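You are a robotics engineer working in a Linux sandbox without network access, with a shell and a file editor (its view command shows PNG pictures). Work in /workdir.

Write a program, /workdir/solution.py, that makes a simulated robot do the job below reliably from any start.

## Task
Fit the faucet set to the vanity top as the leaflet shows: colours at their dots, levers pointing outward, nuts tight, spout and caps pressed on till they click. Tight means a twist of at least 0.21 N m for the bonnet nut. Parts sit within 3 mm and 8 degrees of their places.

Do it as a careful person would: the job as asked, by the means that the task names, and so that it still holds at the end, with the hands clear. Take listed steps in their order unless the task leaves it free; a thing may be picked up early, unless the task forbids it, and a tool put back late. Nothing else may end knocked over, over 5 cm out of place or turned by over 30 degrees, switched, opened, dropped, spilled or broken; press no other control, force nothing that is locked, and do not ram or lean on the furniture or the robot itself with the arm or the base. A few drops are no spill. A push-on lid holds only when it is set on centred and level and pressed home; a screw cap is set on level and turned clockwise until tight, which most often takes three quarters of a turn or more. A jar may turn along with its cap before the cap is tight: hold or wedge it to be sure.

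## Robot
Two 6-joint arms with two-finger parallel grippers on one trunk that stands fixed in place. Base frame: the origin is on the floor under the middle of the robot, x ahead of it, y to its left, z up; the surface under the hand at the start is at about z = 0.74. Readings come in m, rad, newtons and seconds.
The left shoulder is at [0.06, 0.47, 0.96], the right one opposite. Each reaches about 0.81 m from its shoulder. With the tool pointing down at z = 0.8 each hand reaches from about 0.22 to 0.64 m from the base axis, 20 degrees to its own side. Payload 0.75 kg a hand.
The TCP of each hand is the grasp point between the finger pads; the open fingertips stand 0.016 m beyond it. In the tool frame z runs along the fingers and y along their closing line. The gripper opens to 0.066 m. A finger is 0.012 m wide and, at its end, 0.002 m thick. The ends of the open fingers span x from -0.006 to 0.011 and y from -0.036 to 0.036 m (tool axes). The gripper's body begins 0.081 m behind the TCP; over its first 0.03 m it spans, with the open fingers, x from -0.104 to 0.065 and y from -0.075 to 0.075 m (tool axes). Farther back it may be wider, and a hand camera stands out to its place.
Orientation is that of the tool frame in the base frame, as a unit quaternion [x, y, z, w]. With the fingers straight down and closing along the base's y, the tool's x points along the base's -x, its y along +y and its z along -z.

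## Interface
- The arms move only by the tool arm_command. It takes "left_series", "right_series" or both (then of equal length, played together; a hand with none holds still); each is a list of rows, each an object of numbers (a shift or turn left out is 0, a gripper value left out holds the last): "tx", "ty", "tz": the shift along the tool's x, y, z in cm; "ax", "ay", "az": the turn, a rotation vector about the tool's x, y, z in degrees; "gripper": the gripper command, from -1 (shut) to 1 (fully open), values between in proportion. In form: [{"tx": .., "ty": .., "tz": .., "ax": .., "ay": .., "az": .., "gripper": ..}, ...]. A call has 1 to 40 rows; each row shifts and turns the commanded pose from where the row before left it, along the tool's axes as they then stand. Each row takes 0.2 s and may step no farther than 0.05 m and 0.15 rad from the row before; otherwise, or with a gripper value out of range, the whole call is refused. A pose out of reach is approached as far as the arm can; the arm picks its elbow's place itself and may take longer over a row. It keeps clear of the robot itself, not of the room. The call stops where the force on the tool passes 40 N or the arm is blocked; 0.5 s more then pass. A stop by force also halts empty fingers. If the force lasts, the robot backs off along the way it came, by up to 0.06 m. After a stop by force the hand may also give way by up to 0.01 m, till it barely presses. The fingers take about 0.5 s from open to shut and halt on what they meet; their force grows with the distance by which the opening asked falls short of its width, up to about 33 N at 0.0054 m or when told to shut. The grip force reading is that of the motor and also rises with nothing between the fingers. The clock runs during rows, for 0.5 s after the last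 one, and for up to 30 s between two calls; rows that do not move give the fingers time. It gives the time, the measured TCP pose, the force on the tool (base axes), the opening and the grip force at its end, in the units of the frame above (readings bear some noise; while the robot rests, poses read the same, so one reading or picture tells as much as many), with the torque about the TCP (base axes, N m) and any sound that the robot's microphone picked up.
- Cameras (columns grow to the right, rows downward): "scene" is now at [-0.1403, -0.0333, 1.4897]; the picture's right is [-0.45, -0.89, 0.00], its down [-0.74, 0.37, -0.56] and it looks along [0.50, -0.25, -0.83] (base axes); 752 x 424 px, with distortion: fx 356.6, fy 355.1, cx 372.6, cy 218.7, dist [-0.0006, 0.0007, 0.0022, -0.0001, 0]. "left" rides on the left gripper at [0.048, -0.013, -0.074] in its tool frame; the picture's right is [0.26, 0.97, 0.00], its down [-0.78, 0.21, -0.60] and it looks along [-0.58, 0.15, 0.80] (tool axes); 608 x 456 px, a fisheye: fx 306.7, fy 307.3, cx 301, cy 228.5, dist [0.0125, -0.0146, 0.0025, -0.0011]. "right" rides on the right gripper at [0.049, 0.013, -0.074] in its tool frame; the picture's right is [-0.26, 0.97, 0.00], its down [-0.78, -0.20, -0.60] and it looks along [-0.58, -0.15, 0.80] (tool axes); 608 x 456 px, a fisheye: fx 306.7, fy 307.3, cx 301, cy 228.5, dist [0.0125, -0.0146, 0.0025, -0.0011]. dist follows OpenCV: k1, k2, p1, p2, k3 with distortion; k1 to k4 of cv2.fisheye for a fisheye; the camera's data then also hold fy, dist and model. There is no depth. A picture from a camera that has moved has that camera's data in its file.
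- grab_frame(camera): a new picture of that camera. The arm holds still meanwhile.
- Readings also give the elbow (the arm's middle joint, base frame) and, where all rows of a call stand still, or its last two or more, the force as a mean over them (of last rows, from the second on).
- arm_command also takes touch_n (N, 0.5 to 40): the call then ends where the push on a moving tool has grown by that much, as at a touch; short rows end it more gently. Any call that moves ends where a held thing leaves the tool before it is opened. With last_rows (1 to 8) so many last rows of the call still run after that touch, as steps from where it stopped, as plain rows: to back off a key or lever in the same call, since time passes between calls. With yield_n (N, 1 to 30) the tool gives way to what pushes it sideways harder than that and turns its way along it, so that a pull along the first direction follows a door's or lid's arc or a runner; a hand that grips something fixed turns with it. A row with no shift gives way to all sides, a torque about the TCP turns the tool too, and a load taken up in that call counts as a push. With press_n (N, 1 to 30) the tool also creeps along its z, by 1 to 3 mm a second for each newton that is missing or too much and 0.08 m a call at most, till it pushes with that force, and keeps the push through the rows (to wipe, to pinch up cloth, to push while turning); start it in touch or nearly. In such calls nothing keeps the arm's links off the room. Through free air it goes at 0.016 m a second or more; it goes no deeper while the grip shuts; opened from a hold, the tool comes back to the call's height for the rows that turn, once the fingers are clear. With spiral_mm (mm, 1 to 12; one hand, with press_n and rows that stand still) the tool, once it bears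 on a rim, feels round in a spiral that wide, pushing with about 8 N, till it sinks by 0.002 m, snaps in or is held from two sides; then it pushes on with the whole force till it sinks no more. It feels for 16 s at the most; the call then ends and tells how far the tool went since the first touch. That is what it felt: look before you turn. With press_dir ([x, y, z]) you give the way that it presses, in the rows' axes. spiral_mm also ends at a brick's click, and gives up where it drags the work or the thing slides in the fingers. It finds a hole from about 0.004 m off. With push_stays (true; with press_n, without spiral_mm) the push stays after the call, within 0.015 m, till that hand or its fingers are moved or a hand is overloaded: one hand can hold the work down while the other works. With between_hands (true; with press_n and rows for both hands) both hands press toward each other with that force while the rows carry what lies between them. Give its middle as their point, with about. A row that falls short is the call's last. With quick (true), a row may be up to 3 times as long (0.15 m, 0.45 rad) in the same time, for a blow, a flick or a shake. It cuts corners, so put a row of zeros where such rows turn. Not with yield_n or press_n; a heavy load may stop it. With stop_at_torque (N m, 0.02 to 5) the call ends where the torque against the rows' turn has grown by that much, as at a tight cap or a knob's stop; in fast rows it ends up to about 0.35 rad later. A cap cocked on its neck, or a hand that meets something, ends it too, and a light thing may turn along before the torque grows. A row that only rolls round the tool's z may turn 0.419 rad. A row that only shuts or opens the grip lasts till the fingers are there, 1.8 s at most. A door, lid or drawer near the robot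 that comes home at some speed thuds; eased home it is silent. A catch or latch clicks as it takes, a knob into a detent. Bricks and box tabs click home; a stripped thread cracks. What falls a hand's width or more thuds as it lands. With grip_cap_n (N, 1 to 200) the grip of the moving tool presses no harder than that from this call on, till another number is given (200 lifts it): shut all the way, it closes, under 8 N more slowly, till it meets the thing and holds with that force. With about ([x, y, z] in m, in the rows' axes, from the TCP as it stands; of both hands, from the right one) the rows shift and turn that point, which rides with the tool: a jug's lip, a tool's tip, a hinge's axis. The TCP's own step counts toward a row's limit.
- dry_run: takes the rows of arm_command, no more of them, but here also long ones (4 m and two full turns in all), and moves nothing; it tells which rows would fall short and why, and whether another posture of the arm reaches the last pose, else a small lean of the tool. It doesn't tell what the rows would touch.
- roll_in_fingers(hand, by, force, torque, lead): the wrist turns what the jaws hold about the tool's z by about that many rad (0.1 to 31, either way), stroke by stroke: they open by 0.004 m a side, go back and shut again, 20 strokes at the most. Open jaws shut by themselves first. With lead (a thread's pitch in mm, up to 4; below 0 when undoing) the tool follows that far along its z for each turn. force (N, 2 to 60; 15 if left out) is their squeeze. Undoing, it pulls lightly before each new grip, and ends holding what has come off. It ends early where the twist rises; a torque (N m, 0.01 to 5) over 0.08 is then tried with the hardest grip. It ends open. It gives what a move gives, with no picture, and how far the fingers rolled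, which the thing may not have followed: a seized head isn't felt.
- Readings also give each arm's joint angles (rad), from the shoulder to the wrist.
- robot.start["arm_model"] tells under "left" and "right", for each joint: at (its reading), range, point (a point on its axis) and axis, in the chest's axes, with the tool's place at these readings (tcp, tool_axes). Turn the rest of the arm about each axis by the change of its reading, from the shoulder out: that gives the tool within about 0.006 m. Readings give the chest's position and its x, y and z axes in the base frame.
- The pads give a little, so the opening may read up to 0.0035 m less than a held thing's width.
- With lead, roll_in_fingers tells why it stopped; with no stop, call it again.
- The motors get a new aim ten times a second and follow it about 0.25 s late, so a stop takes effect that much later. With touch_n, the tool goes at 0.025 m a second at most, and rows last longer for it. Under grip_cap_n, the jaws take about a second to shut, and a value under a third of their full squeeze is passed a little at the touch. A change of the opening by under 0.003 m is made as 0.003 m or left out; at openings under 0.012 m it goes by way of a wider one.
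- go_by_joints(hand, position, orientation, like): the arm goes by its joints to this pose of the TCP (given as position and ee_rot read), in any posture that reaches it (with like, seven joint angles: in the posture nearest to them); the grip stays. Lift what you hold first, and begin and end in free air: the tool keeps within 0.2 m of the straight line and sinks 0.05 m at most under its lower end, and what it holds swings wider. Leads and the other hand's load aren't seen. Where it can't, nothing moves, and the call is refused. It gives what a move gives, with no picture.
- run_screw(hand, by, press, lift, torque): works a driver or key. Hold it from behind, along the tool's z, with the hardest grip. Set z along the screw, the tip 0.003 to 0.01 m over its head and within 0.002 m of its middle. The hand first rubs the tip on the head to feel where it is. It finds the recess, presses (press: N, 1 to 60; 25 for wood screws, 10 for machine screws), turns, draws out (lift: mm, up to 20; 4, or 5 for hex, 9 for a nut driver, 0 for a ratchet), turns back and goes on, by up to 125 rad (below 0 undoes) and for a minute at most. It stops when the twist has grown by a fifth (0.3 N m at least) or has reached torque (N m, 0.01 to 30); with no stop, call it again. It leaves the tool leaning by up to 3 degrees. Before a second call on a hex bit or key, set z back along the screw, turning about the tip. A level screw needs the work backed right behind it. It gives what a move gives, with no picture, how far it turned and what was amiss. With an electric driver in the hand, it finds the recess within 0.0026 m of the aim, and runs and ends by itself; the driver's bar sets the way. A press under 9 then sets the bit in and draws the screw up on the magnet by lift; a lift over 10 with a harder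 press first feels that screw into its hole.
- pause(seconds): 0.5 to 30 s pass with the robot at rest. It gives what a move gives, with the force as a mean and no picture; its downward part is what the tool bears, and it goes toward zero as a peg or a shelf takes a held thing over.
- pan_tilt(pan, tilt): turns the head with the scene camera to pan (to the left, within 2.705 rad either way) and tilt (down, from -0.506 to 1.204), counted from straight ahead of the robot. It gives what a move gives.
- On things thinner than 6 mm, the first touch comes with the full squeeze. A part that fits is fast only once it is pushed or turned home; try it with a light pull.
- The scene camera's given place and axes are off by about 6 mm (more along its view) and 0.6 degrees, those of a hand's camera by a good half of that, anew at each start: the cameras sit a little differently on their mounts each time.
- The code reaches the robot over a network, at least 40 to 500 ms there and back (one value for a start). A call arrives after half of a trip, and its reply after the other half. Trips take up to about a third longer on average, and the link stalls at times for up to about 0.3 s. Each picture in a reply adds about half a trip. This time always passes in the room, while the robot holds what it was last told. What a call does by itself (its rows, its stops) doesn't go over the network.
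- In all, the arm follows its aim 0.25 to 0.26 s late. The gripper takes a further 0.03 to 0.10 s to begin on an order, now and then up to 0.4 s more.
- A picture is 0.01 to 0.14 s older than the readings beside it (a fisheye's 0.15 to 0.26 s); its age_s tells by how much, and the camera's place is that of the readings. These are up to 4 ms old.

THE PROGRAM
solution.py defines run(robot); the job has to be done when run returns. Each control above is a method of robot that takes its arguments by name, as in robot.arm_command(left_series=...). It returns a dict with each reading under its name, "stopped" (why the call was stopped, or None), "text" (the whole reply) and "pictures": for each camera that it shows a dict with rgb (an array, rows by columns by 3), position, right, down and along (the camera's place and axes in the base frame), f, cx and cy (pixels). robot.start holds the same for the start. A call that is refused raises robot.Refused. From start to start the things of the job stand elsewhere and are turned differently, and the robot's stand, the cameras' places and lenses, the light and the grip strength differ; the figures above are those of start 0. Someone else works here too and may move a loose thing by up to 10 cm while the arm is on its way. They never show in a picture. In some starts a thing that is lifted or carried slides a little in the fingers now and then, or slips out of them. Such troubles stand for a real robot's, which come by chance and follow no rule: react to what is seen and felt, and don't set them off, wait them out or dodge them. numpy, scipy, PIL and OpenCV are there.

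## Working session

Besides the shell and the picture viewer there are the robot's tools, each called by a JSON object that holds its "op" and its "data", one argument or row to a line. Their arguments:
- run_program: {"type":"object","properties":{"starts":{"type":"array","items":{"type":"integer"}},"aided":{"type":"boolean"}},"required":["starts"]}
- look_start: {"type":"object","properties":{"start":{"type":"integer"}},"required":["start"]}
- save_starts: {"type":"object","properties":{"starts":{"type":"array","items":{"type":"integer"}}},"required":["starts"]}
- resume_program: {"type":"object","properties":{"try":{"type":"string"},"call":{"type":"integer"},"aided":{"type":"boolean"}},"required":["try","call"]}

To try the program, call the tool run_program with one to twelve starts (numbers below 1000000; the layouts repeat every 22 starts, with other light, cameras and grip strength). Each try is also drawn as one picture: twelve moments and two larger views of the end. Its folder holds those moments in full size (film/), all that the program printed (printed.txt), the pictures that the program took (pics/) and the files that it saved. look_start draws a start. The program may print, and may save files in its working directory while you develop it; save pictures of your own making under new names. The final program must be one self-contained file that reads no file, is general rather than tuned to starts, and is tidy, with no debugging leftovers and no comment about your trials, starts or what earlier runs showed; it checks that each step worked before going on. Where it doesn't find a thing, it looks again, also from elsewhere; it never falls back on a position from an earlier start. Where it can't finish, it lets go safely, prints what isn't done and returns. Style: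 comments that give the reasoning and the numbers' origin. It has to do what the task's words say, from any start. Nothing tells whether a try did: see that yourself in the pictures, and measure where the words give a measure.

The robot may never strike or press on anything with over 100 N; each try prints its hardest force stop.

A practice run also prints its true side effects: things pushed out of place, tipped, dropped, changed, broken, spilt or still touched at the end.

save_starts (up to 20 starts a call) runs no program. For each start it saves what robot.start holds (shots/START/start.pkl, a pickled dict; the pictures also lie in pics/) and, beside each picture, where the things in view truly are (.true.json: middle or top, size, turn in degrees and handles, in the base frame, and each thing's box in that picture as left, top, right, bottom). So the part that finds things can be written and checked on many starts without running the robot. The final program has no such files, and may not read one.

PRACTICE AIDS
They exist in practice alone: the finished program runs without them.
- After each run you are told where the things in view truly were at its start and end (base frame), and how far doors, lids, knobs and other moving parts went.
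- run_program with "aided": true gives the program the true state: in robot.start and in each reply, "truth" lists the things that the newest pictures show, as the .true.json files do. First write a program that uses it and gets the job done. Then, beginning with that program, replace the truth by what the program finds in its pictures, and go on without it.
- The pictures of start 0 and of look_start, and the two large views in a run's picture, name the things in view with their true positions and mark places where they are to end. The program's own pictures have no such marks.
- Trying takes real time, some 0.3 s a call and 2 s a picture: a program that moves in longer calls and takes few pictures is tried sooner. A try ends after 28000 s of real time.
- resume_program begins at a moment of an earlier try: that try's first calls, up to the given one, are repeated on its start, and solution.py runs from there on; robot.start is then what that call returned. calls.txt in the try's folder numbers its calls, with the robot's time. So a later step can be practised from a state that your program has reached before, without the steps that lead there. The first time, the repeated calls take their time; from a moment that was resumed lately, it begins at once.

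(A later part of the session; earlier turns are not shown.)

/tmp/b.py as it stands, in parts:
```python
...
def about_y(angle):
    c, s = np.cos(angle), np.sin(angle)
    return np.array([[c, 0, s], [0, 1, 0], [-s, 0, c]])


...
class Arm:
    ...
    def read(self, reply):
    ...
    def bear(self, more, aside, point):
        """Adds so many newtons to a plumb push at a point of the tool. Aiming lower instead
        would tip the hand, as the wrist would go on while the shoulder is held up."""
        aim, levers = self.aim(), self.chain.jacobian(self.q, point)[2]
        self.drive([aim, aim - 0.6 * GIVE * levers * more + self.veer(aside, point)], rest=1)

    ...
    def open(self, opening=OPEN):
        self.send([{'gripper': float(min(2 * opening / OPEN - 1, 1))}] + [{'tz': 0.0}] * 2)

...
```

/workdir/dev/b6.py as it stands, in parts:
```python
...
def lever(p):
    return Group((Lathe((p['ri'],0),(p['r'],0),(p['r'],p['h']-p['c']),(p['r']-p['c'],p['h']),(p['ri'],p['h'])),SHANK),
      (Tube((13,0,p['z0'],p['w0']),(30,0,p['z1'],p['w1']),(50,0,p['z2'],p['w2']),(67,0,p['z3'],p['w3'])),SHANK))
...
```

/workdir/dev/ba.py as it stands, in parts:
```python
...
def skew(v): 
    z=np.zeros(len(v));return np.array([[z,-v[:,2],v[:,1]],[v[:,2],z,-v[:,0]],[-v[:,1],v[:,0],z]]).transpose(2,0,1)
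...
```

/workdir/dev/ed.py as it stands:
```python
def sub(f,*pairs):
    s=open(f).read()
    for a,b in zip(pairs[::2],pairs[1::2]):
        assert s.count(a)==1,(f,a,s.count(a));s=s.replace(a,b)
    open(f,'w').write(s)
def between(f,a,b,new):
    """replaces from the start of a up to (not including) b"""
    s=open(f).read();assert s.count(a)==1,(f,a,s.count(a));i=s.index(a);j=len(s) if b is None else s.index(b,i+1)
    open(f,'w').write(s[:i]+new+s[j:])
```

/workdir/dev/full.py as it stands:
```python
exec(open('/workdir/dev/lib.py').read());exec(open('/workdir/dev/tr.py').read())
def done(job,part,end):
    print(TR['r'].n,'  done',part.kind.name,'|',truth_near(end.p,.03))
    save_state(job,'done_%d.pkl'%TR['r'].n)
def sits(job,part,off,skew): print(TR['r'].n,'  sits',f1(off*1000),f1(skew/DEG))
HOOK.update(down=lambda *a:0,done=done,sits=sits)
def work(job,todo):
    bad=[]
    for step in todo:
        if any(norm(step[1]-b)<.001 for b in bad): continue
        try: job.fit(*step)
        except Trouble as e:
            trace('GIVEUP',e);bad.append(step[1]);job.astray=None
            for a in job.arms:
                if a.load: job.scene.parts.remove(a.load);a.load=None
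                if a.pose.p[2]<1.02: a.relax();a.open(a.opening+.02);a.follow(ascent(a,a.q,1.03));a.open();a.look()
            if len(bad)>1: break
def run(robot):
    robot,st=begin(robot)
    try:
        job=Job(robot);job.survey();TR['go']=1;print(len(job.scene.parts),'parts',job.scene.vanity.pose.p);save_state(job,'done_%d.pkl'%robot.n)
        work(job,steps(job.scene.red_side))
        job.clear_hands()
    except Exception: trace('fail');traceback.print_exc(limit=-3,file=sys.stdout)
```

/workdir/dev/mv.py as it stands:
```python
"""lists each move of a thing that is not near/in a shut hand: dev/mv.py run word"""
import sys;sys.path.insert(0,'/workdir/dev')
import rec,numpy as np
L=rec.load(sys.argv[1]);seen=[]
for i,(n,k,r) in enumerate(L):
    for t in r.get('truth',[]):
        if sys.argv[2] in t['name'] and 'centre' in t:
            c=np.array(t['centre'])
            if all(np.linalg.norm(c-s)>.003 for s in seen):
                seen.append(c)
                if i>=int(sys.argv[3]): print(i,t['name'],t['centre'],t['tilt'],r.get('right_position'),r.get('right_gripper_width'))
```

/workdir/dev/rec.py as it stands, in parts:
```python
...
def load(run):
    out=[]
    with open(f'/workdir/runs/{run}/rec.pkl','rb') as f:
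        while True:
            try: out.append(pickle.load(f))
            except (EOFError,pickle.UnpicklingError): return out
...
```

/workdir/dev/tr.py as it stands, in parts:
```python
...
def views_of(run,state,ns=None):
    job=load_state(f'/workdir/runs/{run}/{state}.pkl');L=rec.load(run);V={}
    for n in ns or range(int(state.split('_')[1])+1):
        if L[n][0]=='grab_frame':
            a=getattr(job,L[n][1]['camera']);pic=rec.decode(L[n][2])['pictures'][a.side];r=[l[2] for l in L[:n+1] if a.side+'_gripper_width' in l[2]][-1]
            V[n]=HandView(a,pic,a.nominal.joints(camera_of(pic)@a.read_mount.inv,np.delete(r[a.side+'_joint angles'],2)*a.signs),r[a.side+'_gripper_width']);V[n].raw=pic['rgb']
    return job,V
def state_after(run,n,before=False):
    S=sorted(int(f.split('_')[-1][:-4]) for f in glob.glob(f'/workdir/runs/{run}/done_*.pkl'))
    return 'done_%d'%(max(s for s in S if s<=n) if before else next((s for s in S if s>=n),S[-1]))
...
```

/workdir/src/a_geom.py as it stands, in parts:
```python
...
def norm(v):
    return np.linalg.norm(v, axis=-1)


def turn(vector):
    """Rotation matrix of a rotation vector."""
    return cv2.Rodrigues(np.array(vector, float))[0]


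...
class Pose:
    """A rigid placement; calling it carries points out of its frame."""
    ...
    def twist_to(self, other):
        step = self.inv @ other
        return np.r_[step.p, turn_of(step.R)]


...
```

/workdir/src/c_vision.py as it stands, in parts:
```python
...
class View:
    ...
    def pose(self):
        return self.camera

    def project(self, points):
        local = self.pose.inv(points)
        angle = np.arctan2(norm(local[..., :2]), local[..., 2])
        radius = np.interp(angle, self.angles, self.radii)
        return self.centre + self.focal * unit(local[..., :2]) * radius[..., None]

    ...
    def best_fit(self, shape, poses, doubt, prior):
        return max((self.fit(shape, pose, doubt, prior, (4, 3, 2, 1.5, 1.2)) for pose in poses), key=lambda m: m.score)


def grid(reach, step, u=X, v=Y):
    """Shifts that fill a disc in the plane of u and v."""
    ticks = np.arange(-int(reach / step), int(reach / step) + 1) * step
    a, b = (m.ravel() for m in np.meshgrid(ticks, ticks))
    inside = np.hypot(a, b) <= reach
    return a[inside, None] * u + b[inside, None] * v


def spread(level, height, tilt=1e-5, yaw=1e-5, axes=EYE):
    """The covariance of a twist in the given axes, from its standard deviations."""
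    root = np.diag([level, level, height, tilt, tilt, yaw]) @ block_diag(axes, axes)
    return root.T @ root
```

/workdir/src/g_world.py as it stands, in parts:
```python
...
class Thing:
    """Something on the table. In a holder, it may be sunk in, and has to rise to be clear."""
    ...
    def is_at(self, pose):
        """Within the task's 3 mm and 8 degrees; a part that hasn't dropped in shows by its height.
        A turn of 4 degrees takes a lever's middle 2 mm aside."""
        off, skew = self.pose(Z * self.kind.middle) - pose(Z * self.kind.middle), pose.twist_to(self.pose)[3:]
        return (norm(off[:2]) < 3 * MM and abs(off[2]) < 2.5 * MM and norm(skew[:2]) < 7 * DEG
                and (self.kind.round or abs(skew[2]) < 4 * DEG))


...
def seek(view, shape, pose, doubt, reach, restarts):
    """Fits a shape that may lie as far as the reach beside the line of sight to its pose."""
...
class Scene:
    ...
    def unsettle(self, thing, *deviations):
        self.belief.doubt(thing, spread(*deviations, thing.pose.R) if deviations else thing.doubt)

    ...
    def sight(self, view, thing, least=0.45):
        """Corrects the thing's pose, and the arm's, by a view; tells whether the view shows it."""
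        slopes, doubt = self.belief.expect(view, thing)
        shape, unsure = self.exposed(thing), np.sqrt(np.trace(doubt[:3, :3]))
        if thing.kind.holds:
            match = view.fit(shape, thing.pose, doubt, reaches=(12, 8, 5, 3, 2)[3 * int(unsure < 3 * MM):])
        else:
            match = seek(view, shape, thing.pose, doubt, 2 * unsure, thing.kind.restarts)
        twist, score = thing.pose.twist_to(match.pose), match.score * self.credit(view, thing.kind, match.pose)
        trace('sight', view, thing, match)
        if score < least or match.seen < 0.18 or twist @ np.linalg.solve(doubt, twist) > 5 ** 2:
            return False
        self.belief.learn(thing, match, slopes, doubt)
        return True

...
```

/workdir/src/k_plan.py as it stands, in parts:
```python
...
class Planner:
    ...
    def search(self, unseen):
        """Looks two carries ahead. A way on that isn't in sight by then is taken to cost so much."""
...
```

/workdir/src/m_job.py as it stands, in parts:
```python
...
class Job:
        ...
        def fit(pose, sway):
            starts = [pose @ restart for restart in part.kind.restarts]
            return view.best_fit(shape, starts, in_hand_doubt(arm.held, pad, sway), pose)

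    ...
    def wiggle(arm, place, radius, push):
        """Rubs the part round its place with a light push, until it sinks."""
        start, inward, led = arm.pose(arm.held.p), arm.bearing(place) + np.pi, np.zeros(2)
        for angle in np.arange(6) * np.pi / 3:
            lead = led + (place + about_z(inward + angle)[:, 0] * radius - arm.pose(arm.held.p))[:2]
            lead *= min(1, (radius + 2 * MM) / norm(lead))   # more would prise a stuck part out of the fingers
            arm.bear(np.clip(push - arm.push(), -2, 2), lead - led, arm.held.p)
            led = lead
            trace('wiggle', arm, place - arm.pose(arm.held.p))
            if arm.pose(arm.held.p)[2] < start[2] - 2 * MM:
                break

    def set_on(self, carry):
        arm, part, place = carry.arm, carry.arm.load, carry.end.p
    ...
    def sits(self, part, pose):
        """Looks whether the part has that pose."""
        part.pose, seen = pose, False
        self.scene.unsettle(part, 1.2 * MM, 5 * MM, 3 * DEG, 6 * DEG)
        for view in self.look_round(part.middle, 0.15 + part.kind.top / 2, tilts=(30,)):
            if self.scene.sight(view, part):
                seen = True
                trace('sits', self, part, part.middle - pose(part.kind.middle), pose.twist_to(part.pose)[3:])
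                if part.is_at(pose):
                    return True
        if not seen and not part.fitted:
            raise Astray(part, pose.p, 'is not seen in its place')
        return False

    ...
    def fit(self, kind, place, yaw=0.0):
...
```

View /workdir/pics/m1.png

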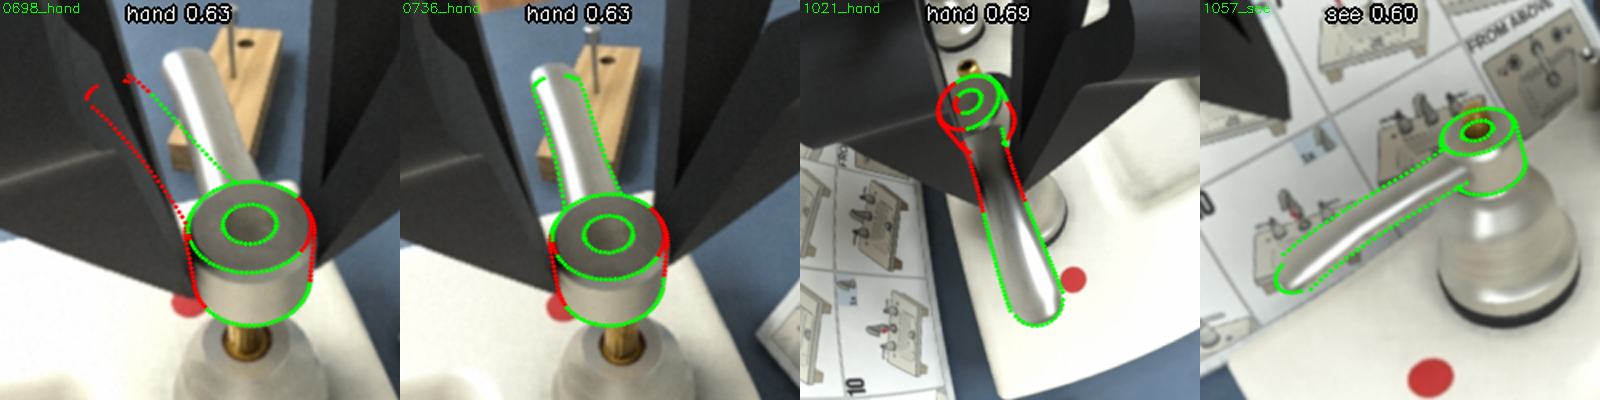

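```bash
cd /workdir; python3 dev/mv.py 033_start115 lever 985 | head -30 | cut -c1-160; grep -h -B1 "done lever" runs/033_*/out.txt | grep -v '^--' | sed -E 's/.*(sits.*)/\1/; s/.*done lever.*(lever \([^;]*).*/\1/' | paste - - 
```

```text
985 faucet lever [0.52, -0.441, 0.795] 2 [0.5234, -0.4337, 0.8086] 0.0115
986 faucet lever [0.477, -0.019, 0.952] 2 [0.4726, -0.0261, 0.9639] 0.0115
987 faucet lever [0.477, -0.02, 0.921] 3 [0.4727, -0.0267, 0.9332] 0.0115
989 faucet lever [0.478, -0.019, 0.926] 2 [0.4737, -0.0262, 0.9382] 0.0115
990 faucet lever [0.479, -0.019, 0.923] 2 [0.4742, -0.0258, 0.9349] 0.0115
991 faucet lever [0.479, -0.018, 0.919] 2 [0.4742, -0.0253, 0.9312] 0.0115
993 faucet lever [0.479, -0.017, 0.916] 2 [0.474, -0.0249, 0.9274] 0.0115
994 faucet lever [0.478, -0.017, 0.913] 2 [0.4738, -0.0247, 0.9251] 0.0115
995 faucet lever [0.478, -0.018, 0.908] 2 [0.4735, -0.0254, 0.92] 0.0115
998 faucet lever [0.478, -0.018, 0.9] 6 [0.474, -0.0257, 0.912] 0.0112
999 faucet lever [0.479, -0.019, 0.896] 8 [0.4744, -0.026, 0.9082] 0.0112
1017 faucet lever [0.479, -0.019, 0.893] 7 [0.4755, -0.0254, 0.9038] 0.0115
1020 faucet lever [0.471, -0.013, 0.935] 5 [0.4672, -0.0191, 0.9458] 0.0115
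1034 faucet lever [0.478, -0.019, 0.904] 5 [0.4743, -0.0255, 0.9144] 0.0115
1053 faucet lever [0.48, -0.019, 0.886] 4 [0.4721, -0.0195, 0.9012] 0.0235
1068 faucet lever [0.601, -0.434, 0.795] 3 [0.5981, -0.4027, 0.8093] 0.023
1069 faucet lever [0.476, -0.28, 0.928] 0 [0.4759, -0.248, 0.9406] 0.023
1072 faucet lever [0.478, -0.28, 0.921] 1 [0.4779, -0.2481, 0.9337] 0.023
1073 faucet lever [0.478, -0.28, 0.917] 1 [0.4783, -0.248, 0.9298] 0.023
1074 faucet lever [0.478, -0.28, 0.914] 1 [0.4781, -0.2481, 0.9263] 0.023
1075 faucet lever [0.478, -0.28, 0.911] 1 [0.478, -0.2483, 0.9236] 0.023
1080 faucet lever [0.478, -0.282, 0.908] 1 [0.4778, -0.2495, 0.9197] 0.023
1083 faucet lever [0.478, -0.282, 0.905] 1 [0.4777, -0.2494, 0.9175] 0.023
1084 faucet lever [0.477, -0.282, 0.901] 1 [0.4777, -0.2496, 0.9138] 0.023
1085 faucet lever [0.478, -0.282, 0.898] 1 [0.4778, -0.2496, 0.911] 0.023
1087 faucet lever [0.477, -0.282, 0.891] 0 [0.4772, -0.2493, 0.9039] 0.023
1088 faucet lever [0.477, -0.282, 0.887] 0 [0.4779, -0.2496, 0.8998] 0.023
sits (-1.1 -1.6 0.3) (-1.1 3.5 0.7)	785   done lever | cartridge (427 -199 867) t0 y-121.0; bell (428 -198 856) t0 y-89.0; ring (427 -198 829) t0 y-118.0; nut (428 -198 853) t0 y-149.0
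sits (-0.1 -1.6 -2.6) (0.9 3.7 -0.4)	821   done lever | cartridge (427 -402 867) t0 y164.0; bell (427 -402 856) t0 y-74.0; ring (427 -401 829) t0 y13.0
sits (-0.5 -1.6 -0.7) (1.1 2.9 0.2)	903   done lever | cartridge (528 -99 867) t0 y61.0; bell (528 -99 856) t0 y-124.0; ring (529 -98 829) t0 y-135.0; nut (528 -99 853) t0 y-149.0
sits (-0.2 -1.3 -0.3) (-0.6 2.2 0.6)	lever (528 -332 886) t4 y-89.0
sits (-0.3 -0.5 -2.2) (-1.2 2.4 0.7)	lever (477 -19 886) t4 y90.0
sits (0.5 -0.8 -0.6) (-2.8 2.1 0.8)	1030   done lever | cartridge (478 -252 867) t0 y99.0; bell (477 -253 856) t0 y-46.0; ring (478 -252 829) t0 y14.0; nut (478 -252 853) t0 y-52.0
sits (-0.6 -0.7 -1.1) (-1.9 3.6 0.3)	lever (527 -169 886) t4 y90.0
sits (-0.4 -0.8 0.4) (3.6 1.3 0.2)	789   done lever | cartridge (527 -401 867) t0 y163.0; bell (528 -402 856) t0 y-19.0; ring (529 -401 829) t0 y-1.0; nut (528 -402 853) t0 y162.0
sits (0.5 -0.1 0.2) (2.5 0.0 -1.5)	974   done lever | cartridge (578 -149 867) t0 y152.0; bell (578 -149 856) t0 y-123.0; ring (578 -148 829) t0 y-98.0; nut (578 -149 853) t0 y-107.0
sits (-0.3 -0.7 -0.1) (0.4 2.4 0.6)	lever (578 -382 886) t3 y-89.0
sits (1.8 -1.1 -1.5) (2.6 1.2 -1.3)	lever (480 -19 886) t4 y85.0
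sits (-0.3 -0.9 -0.0) (0.2 1.7 -0.3)	1095   done lever | cartridge (477 -252 867) t0 y-151.0; bell (478 -252 856) t0 y-54.0; ring (479 -252 829) t0 y-65.0; nut (478 -252 853) t0 y-173.0
sits (0.5 0.3 -2.4) (-2.9 4.6 -1.3)	749   done lever | cartridge (477 -148 867) t0 y134.0; bell (477 -148 856) t0 y-100.0; ring (478 -148 829) t0 y-123.0; nut (478 -148 853) t0 y-6.0
sits (0.1 -1.2 0.7) (-0.2 2.1 0.4)	781   done lever | cartridge (478 -352 867) t0 y-153.0; bell (478 -352 856) t0 y-47.0; ring (477 -352 829) t0 y-17.0
sits (0.3 -1.0 0.2) (-2.3 4.2 -0.6)	909   done lever | cartridge (478 -48 867) t0 y30.0; bell (478 -48 856) t0 y-152.0; ring (478 -48 829) t0 y-60.0; nut (478 -48 853) t0 y-155.0
sits (0.7 -0.9 1.0) (1.8 1.5 1.1)	lever (478 -281 886) t4 y-89.0
sits (0.6 -1.1 2.1) (0.4 0.2 -0.3)	773   done lever | cartridge (428 -198 867) t0 y-105.0; bell (429 -198 856) t0 y-129.0; ring (428 -198 829) t0 y-110.0; nut (428 -198 853) t0 y-157.0
sits (0.3 0.8 -0.8) (4.0 3.7 0.9)	lever (429 -432 886) t3 y-89.0
sits (0.0 -1.0 -1.5) (-0.6 3.9 -0.2)	lever (478 -119 886) t4 y90.0
sits (-0.4 -1.0 0.7) (1.1 1.8 -0.4)	814   done lever | cartridge (478 -352 867) t0 y-135.0; bell (478 -351 856) t0 y-91.0; ring (479 -352 829) t0 y-47.0; nut (478 -352 853) t0 y2.0
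sits (0.2 -0.4 -1.7) (-0.7 4.0 -0.5)	lever (478 -119 886) t4 y90.0
sits (0.1 -1.0 0.6) (1.3 1.8 0.9)	768   done lever | cartridge (478 -351 867) t0 y179.0; bell (478 -351 856) t0 y-30.0; ring (478 -352 829) t0 y7.0
sits (-1.2 -0.6 -0.7) (3.5 0.0 2.5)	lever (428 -169 886) t3 y90.0
sits (-0.8 -0.8 0.1) (3.1 1.3 -0.6)	735   done lever | cartridge (427 -402 867) t0 y-151.0; bell (428 -402 856) t0 y-36.0; ring (429 -402 829) t0 y140.0
```

```bash
cd /workdir; python3 - <<'E'
import re,glob
for f in sorted(glob.glob('runs/03[023]_*/out.txt')):
    k=None
    for l in open(f):
        m=re.search(r'PLAN ([a-z ]+) \(.*(right|left) (\S+ tilt \S+) q \(.*\) (\(.*\)) to',l)
        if m:k=m.group(1,3,4)
        m=re.search(r'(\d+) +lower (\d+) free (-[\d.]+) (.*)',l)
        if m and float(m[3])<-2.5 and int(m[2])>3: print(f[5:17],*k,m[0][:120])
E
```

```text
030_start46/ spout g0 tilt 16/0 (0.7 0.5 1.3 -0.2 1.1 0.7) 1239   lower 15 free -3.2 max 2.4 (0.0 0.6 -2.3)-1 (0.2 0.7 -3.0)2 (2.2 1.0 -3.2)5
030_start48/ base ring g0 tilt 16/0 (0.5 0.8 1.0 0.1 1.0 0.1) 662   lower 17 free -4.1 max 1.1 (0.3 -0.7 2.7)2 (-0.2 0.2 0.1)2 (0.8 0.7 -1.9)3
030_start48/ lever g0 tilt 0/-20 (0.6 0.8 0.8 -0.2 1.2 -0.8) 944   lower 11 free -6.4 max 3.3 (0.4 -0.1 13.4)-1 (1.8 0.0 9.2)1 (3.3 0.0 6.6)3
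030_start48/ red cap g0 tilt 16/0 (0.5 0.8 0.9 0.1 1.2 0.1) 1031   lower 5 free -5.0 max 1.0 (0.1 0.8 4.2)-1 (0.0 1.0 3.9)0 (0.2 1.0 3.7)3
030_start49/ lever g0 tilt -8/0 (0.8 0.9 0.7 0.1 1.4 2.4) 923   lower 16 free -6.1 max 2.0 (1.2 -1.6 -0.9)0 (1.3 -1.5 -1.2)2 (1.5 -1.3 -1.3)4
030_start49/ spout g0 tilt 8/0 (0.7 0.5 1.2 -0.1 1.3 0.8) 1185   lower 15 free -10.5 max 1.7 (0.3 0.5 -1.8)-1 (0.4 -0.0 -3.7)-1 (1.7 0.2 -4.1)3
030_start51/ bonnet nut g0 tilt 8/0 (0.8 0.9 0.8 0.1 1.3 -0.0) 227   lower 16 free -7.5 max 1.3 (0.1 0.6 2.6)2 (0.3 1.0 0.3)1 (0.4 1.1 -0.1)4
030_start51/ handle bell g0 tilt 16/0 (0.8 0.7 1.1 0.1 1.0 0.0) 838   lower 17 free -7.4 max 1.1 (0.1 0.2 0.7)1 (0.3 0.1 -0.0)2 (0.9 0.7 -0.3)6
030_start51/ lever g0 tilt 16/0 (0.7 0.8 0.9 0.3 1.3 -0.9) 915   lower 10 free -3.8 max 1.4 (-0.4 0.7 2.6)0 (-0.1 0.6 0.4)1 (0.1 0.6 -0.6)4
030_start51/ spout g0 tilt 8/0 (0.7 0.5 1.2 -0.0 1.3 0.7) 1181   lower 15 free -10.3 max 3.7 (-0.3 -0.2 -3.5)-1 (0.5 0.3 -3.9)2 (2.5 0.9 -4.1)5
030_start58/ handle bell g0 tilt 16/0 (0.7 0.8 1.0 0.0 1.0 -0.2) 866   lower 17 free -5.6 max 1.0 (0.3 0.2 0.3)1 (0.4 0.5 -0.5)3 (0.7 0.5 -0.6)5
030_start58/ lever g0 tilt -16/0 (0.6 0.8 0.8 0.2 1.3 2.1) 949   lower 12 free -3.3 max 2.0 (0.8 -1.5 1.6)1 (1.0 -1.5 -0.1)1 (1.5 -1.3 -1.2)3
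032_start66/ spout g0 tilt 16/0 (0.5 0.0 1.9 -0.2 0.9 0.6) 980   lower 13 free -2.6 max 1.4 (1.1 0.2 0.1)-2 (1.2 0.1 -1.5)-2 (1.3 0.4 -4.5)-0
032_start67/ bonnet nut g0 tilt 8/0 (0.7 0.9 0.9 0.0 1.2 0.1) 225   lower 15 free -5.0 max 1.3 (1.1 0.7 3.8)1 (0.7 1.0 -0.1)2 (0.8 1.0 -0.2)5
032_start72/ spout g0 tilt 0/0 (0.5 0.4 1.4 -0.0 1.3 0.5) 1039   lower 14 free -11.4 max 2.4 (1.0 -0.4 -3.0)-1 (1.6 -0.4 -3.4)2 (1.6 -0.4 -3.6)4
032_start75/ spout g0 tilt 0/0 (0.5 0.4 1.4 0.0 1.3 0.5) 1046   lower 13 free -2.8 max 2.7 (2.0 1.0 -0.4)-1 (2.2 0.8 -2.7)-1 (2.5 0.8 -3.3)5
033_start111 bonnet nut g0 tilt 8/0 (0.7 0.9 0.9 0.0 1.2 0.1) 231   lower 16 free -6.8 max 1.4 (0.2 0.6 3.0)2 (0.5 0.7 0.9)1 (1.1 0.8 -0.4)5
033_start111 lever g0 tilt 16/0 (0.6 0.8 0.9 0.3 1.3 -1.0) 897   lower 13 free -7.8 max 1.0 (-0.5 0.4 -0.3)0 (-0.1 0.6 -0.5)2 (-0.0 1.0 -1.2)5
033_start111 lift pin g0 tilt -24/0 (0.6 0.7 1.1 -0.3 1.2 -1.9) 1114   lower 14 free -3.0 max 4.5 (-0.1 -0.6 1.7)0 (0.0 -0.3 -0.1)1 (0.4 -0.3 -0.6)3
033_start112 lever g0.5 tilt 8/0 (0.8 0.9 0.7 0.0 1.4 -0.3) 986   lower 12 free -7.6 max 1.9 (0.9 1.5 2.5)0 (0.9 1.4 0.5)0 (1.0 1.6 -0.8)3
033_start112 spout g0 tilt 16/0 (0.7 0.5 1.3 -0.2 1.2 0.7) 1244   lower 14 free -11.4 max 2.5 (0.1 0.6 -1.1)-1 (-0.0 -0.0 -3.0)-1 (0.3 0.2 -4.3)1
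033_start114 bonnet nut g0 tilt 16/0 (0.5 0.8 1.0 0.0 1.1 0.1) 225   lower 15 free -7.8 max 1.2 (-0.2 -0.3 4.2)2 (0.6 0.3 3.0)2 (1.0 0.7 0.1)3
033_start114 lever g0 tilt 17/-19 (0.6 0.7 1.1 0.1 0.9 -0.9) 935   lower 11 free -2.7 max 2.1 (0.6 1.3 16.0)1 (0.8 1.1 13.1)1 (1.9 0.9 10.5)5
033_start114 red cap g0 tilt 16/0 (0.5 0.8 0.9 0.0 1.2 0.1) 1049   lower 9 free -5.8 max 1.9 (0.2 0.2 -0.7)1 (1.2 0.6 -2.3)2 (1.7 0.8 -3.3)4
033_start114 lift pin g0 tilt -16/0 (0.4 0.7 1.0 -0.1 1.2 -2.7) 1203   lower 12 free -4.7 max 2.1 (0.9 0.5 5.4)1 (1.1 0.6 3.7)1 (1.9 0.9 1.9)4
033_start115 lever g0 tilt 0/20 (0.9 0.9 0.8 -0.3 1.3 2.6) 1001   lower 9 free -6.2 max 1.1 (-0.3 -0.7 12.4)-2 (0.1 -0.9 8.5)0 (0.9 -0.7 7.1)4
033_start115 lever g0 tilt 0/20 (0.9 0.9 0.8 -0.3 1.3 2.6) 1038   lower 8 free -3.8 max 1.6 (-1.0 -1.1 14.7)1 (-0.5 -1.1 10.0)2 (-0.1 -1.1 6.2)4
033_start115 spout g0 tilt 8/0 (0.7 0.5 1.2 -0.1 1.3 0.8) 1306   lower 14 free -10.8 max 3.0 (-0.4 1.5 0.6)-1 (-0.4 1.1 -2.7)-1 (-0.3 1.0 -4.2)1
033_start117 bonnet nut g0 tilt 8/0 (0.8 0.9 0.8 0.1 1.3 0.0) 222   lower 16 free -7.7 max 1.5 (0.7 -0.1 4.8)1 (1.0 -0.4 0.9)-0 (1.1 -0.4 0.8)3
033_start117 lever g0 tilt 16/0 (0.7 0.8 0.9 0.3 1.3 -0.9) 903   lower 11 free -5.8 max 0.8 (0.5 0.3 3.8)1 (0.7 0.4 0.4)2 (0.6 0.4 -0.8)3
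033_start117 spout g0 tilt 8/0 (0.7 0.5 1.2 -0.0 1.3 0.7) 1149   lower 14 free -12.0 max 3.0 (0.6 1.2 -0.4)-1 (0.5 0.3 -2.9)-1 (1.0 0.7 -4.0)2
033_start119 spout g0 tilt 0/0 (0.5 0.4 1.4 0.0 1.3 0.5) 1009   lower 14 free -2.6 max 1.2 (-0.0 0.7 -1.8)-1 (-0.2 0.4 -4.0)-0 (0.1 0.3 -4.1)4
```

```bash
cd /workdir; cat > /tmp/e.py <<'E'
exec(open('dev/ed.py').read())
sub('src/c_vision.py',"""        return max((self.fit(shape, pose, doubt, prior, (4, 3, 2, 1.5, 1.2)) for pose in poses), key=lambda m: m.score)
""","""        \"\"\"The best of the fits from these poses. One that is less likely has to fit better.\"\"\"
        return max((self.fit(shape, pose, doubt, prior, (4, 3, 2, 1.5, 1.2)) for pose in poses),
                   key=lambda match: match.score - 0.014 * surprise(prior.twist_to(match.pose), doubt))
""","""def grid(reach""",'''def surprise(twist, doubt):
    """The twist's size in standard deviations."""
    return np.sqrt(twist @ np.linalg.solve(doubt, twist))


def grid(reach''')
sub('src/g_world.py',"twist @ np.linalg.solve(doubt, twist) > 5 ** 2","surprise(twist, doubt) > 5")
sub('src/m_job.py',"""            if arm.pose(arm.held.p)[2] < start[2] - 2 * MM:
                break
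""","""            if arm.pose(arm.held.p)[2] < start[2] - 2 * MM:
                return
        arm.bear(0, -led, arm.held.p)
""")
E
python3 /tmp/e.py; cat > dev/u1.py <<'E'
exec(open('/workdir/dev/full.py').read())
import re as _re
R=[]
for f in sorted(glob.glob('/workdir/runs/03[23]_*/out.txt')):
    run=f.split('/')[-2];T=open(f).read();L=rec.load(run)
    for m in _re.finditer(r'(\d+) +sight lever[^\n]*\n\d+ +sits',T):
        n=int(m[1]);job,V=views_of(run,state_after(run,n),[n]);v=V[n];van=job.scene.vanity.pose
        T_=[t for t in L[n][2]['truth'] if 'lever' in t['name'] and t['centre'][2]>.87]
        if not T_: continue
        t=min(T_,key=lambda t:norm(v.project(np.array(t['centre']))-[304,150]))
        home=van@Pose(VALVES[int(t['yaw']<0)]+Z*.054,turn(Z*np.sign(t['yaw'])*np.pi/2));ty=t['yaw']-np.sign(t['yaw'])*90
        o=[ty]
        for dr,ti in((0,3),(3.5,3),(3.5,1),(3,.5),(2,.5)):
            P=home@Pose(R=turn(Y*dr*DEG));th=Thing(LEVER,P)
            a=seek(v,LEVER.shape,P,spread(1.3*MM,5*MM,ti*DEG,6*DEG,P.R),10*MM,LEVER.restarts)
            w=home.twist_to(a.pose);o+=[w[5]/DEG-ty,w[2]*1000,a.score]
        R.append(o)
        if abs(ty)>2 or np.abs(o[1::3]).max()>2.5: print(run,n,np.round(o,1))
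R=np.array(R);print(len(R));print(np.round(R.mean(0),2));print(np.round(R.std(0),2))
E
python3 dev/u1.py
```

```text
032_start67 933 [-1.   3.  -0.8  0.7  2.  -0.6  0.7  1.1 -0.6  0.7  1.3 -0.7  0.7  2.2 -0.7  0.7]
032_start82 818 [ 6.  -0.8  2.   0.6 -0.8  1.8  0.6 -0.7  1.8  0.6 -0.7  1.9  0.6 -0.9  2.2  0.6]
032_start82 820 [ 6.   0.2  0.8  0.6  0.2  0.9  0.6  0.1  0.9  0.6  0.1  0.7  0.6 -0.   0.4  0.6]
032_start82 822 [ 6.  -1.8 -1.4  0.7 -1.5 -1.2  0.7 -1.6 -1.1  0.7 -1.9 -1.3  0.7 -2.7 -1.6  0.7]
032_start83 798 [-19.    0.8   1.5   0.6   0.7   1.7   0.6   0.8   1.6   0.6   0.7   1.3   0.6   0.2   1.1   0.6]
032_start83 800 [-19.    5.8  -0.9   0.5   4.8  -0.8   0.6   3.5  -0.5   0.5   3.4  -0.4   0.5   4.2  -0.6   0.5]
033_start113 719 [-19.   -0.   -1.6   0.6  -0.   -2.1   0.6   0.3  -1.8   0.6   0.4  -2.4   0.6   0.3  -2.8   0.6]
033_start113 721 [-19.    3.8   1.    0.6   3.    1.6   0.6   2.4   1.8   0.6   2.7   1.8   0.6   3.4   1.8   0.6]
033_start113 723 [-19.   -2.2  -1.7   0.6  -2.3  -1.1   0.6  -1.2  -1.5   0.6  -2.2  -1.    0.6  -0.6  -1.6   0.6]
033_start115 1057 [-5.   3.7 -0.8  0.6  2.6 -0.8  0.6  2.  -0.7  0.6  2.1 -0.5  0.6  3.2 -0.7  0.6]
033_start121 701 [ 0.   2.5 -0.6  0.6  1.5 -0.8  0.6  0.7 -1.2  0.6  0.7 -1.2  0.6  1.4 -1.   0.6]
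55
[-1.27  0.2   0.59  0.59  0.01  0.59  0.61 -0.02  0.52  0.6   0.01  0.47  0.59  0.14  0.62  0.58]
[5.84 1.39 1.13 0.05 1.15 1.19 0.05 0.86 1.19 0.05 0.93 1.15 0.04 1.13 1.14 0.05]
```

```bash
cd /workdir; cat > /tmp/e.py <<'E'
exec(open('dev/ed.py').read())
sub('src/m_job.py',"""        part.pose, seen = pose, False
        self.scene.unsettle(part, 1.2 * MM, 5 * MM, 3 * DEG, 6 * DEG)
""","""        # A lever droops by all the play on its stem, which from the side could pass for a turn.
        droop, tilt = (3.5 * DEG, 1 * DEG) if part.kind is LEVER else (0, 3 * DEG)
        part.pose, seen = pose @ Pose(R=about_y(droop)), False
        self.scene.unsettle(part, 1.2 * MM, 5 * MM, tilt, 6 * DEG)
""")
sub('src/g_world.py',"""        A turn of 4 degrees takes a lever's middle 2 mm aside.\"\"\"""","""        A turn of 3.5 degrees already takes a lever's middle 2 mm aside.\"\"\"""","abs(skew[2]) < 4 * DEG","abs(skew[2]) < 3.5 * DEG")
E
python3 /tmp/e.py; cp dev/full.py solution.py
```

```text
(no output)
```

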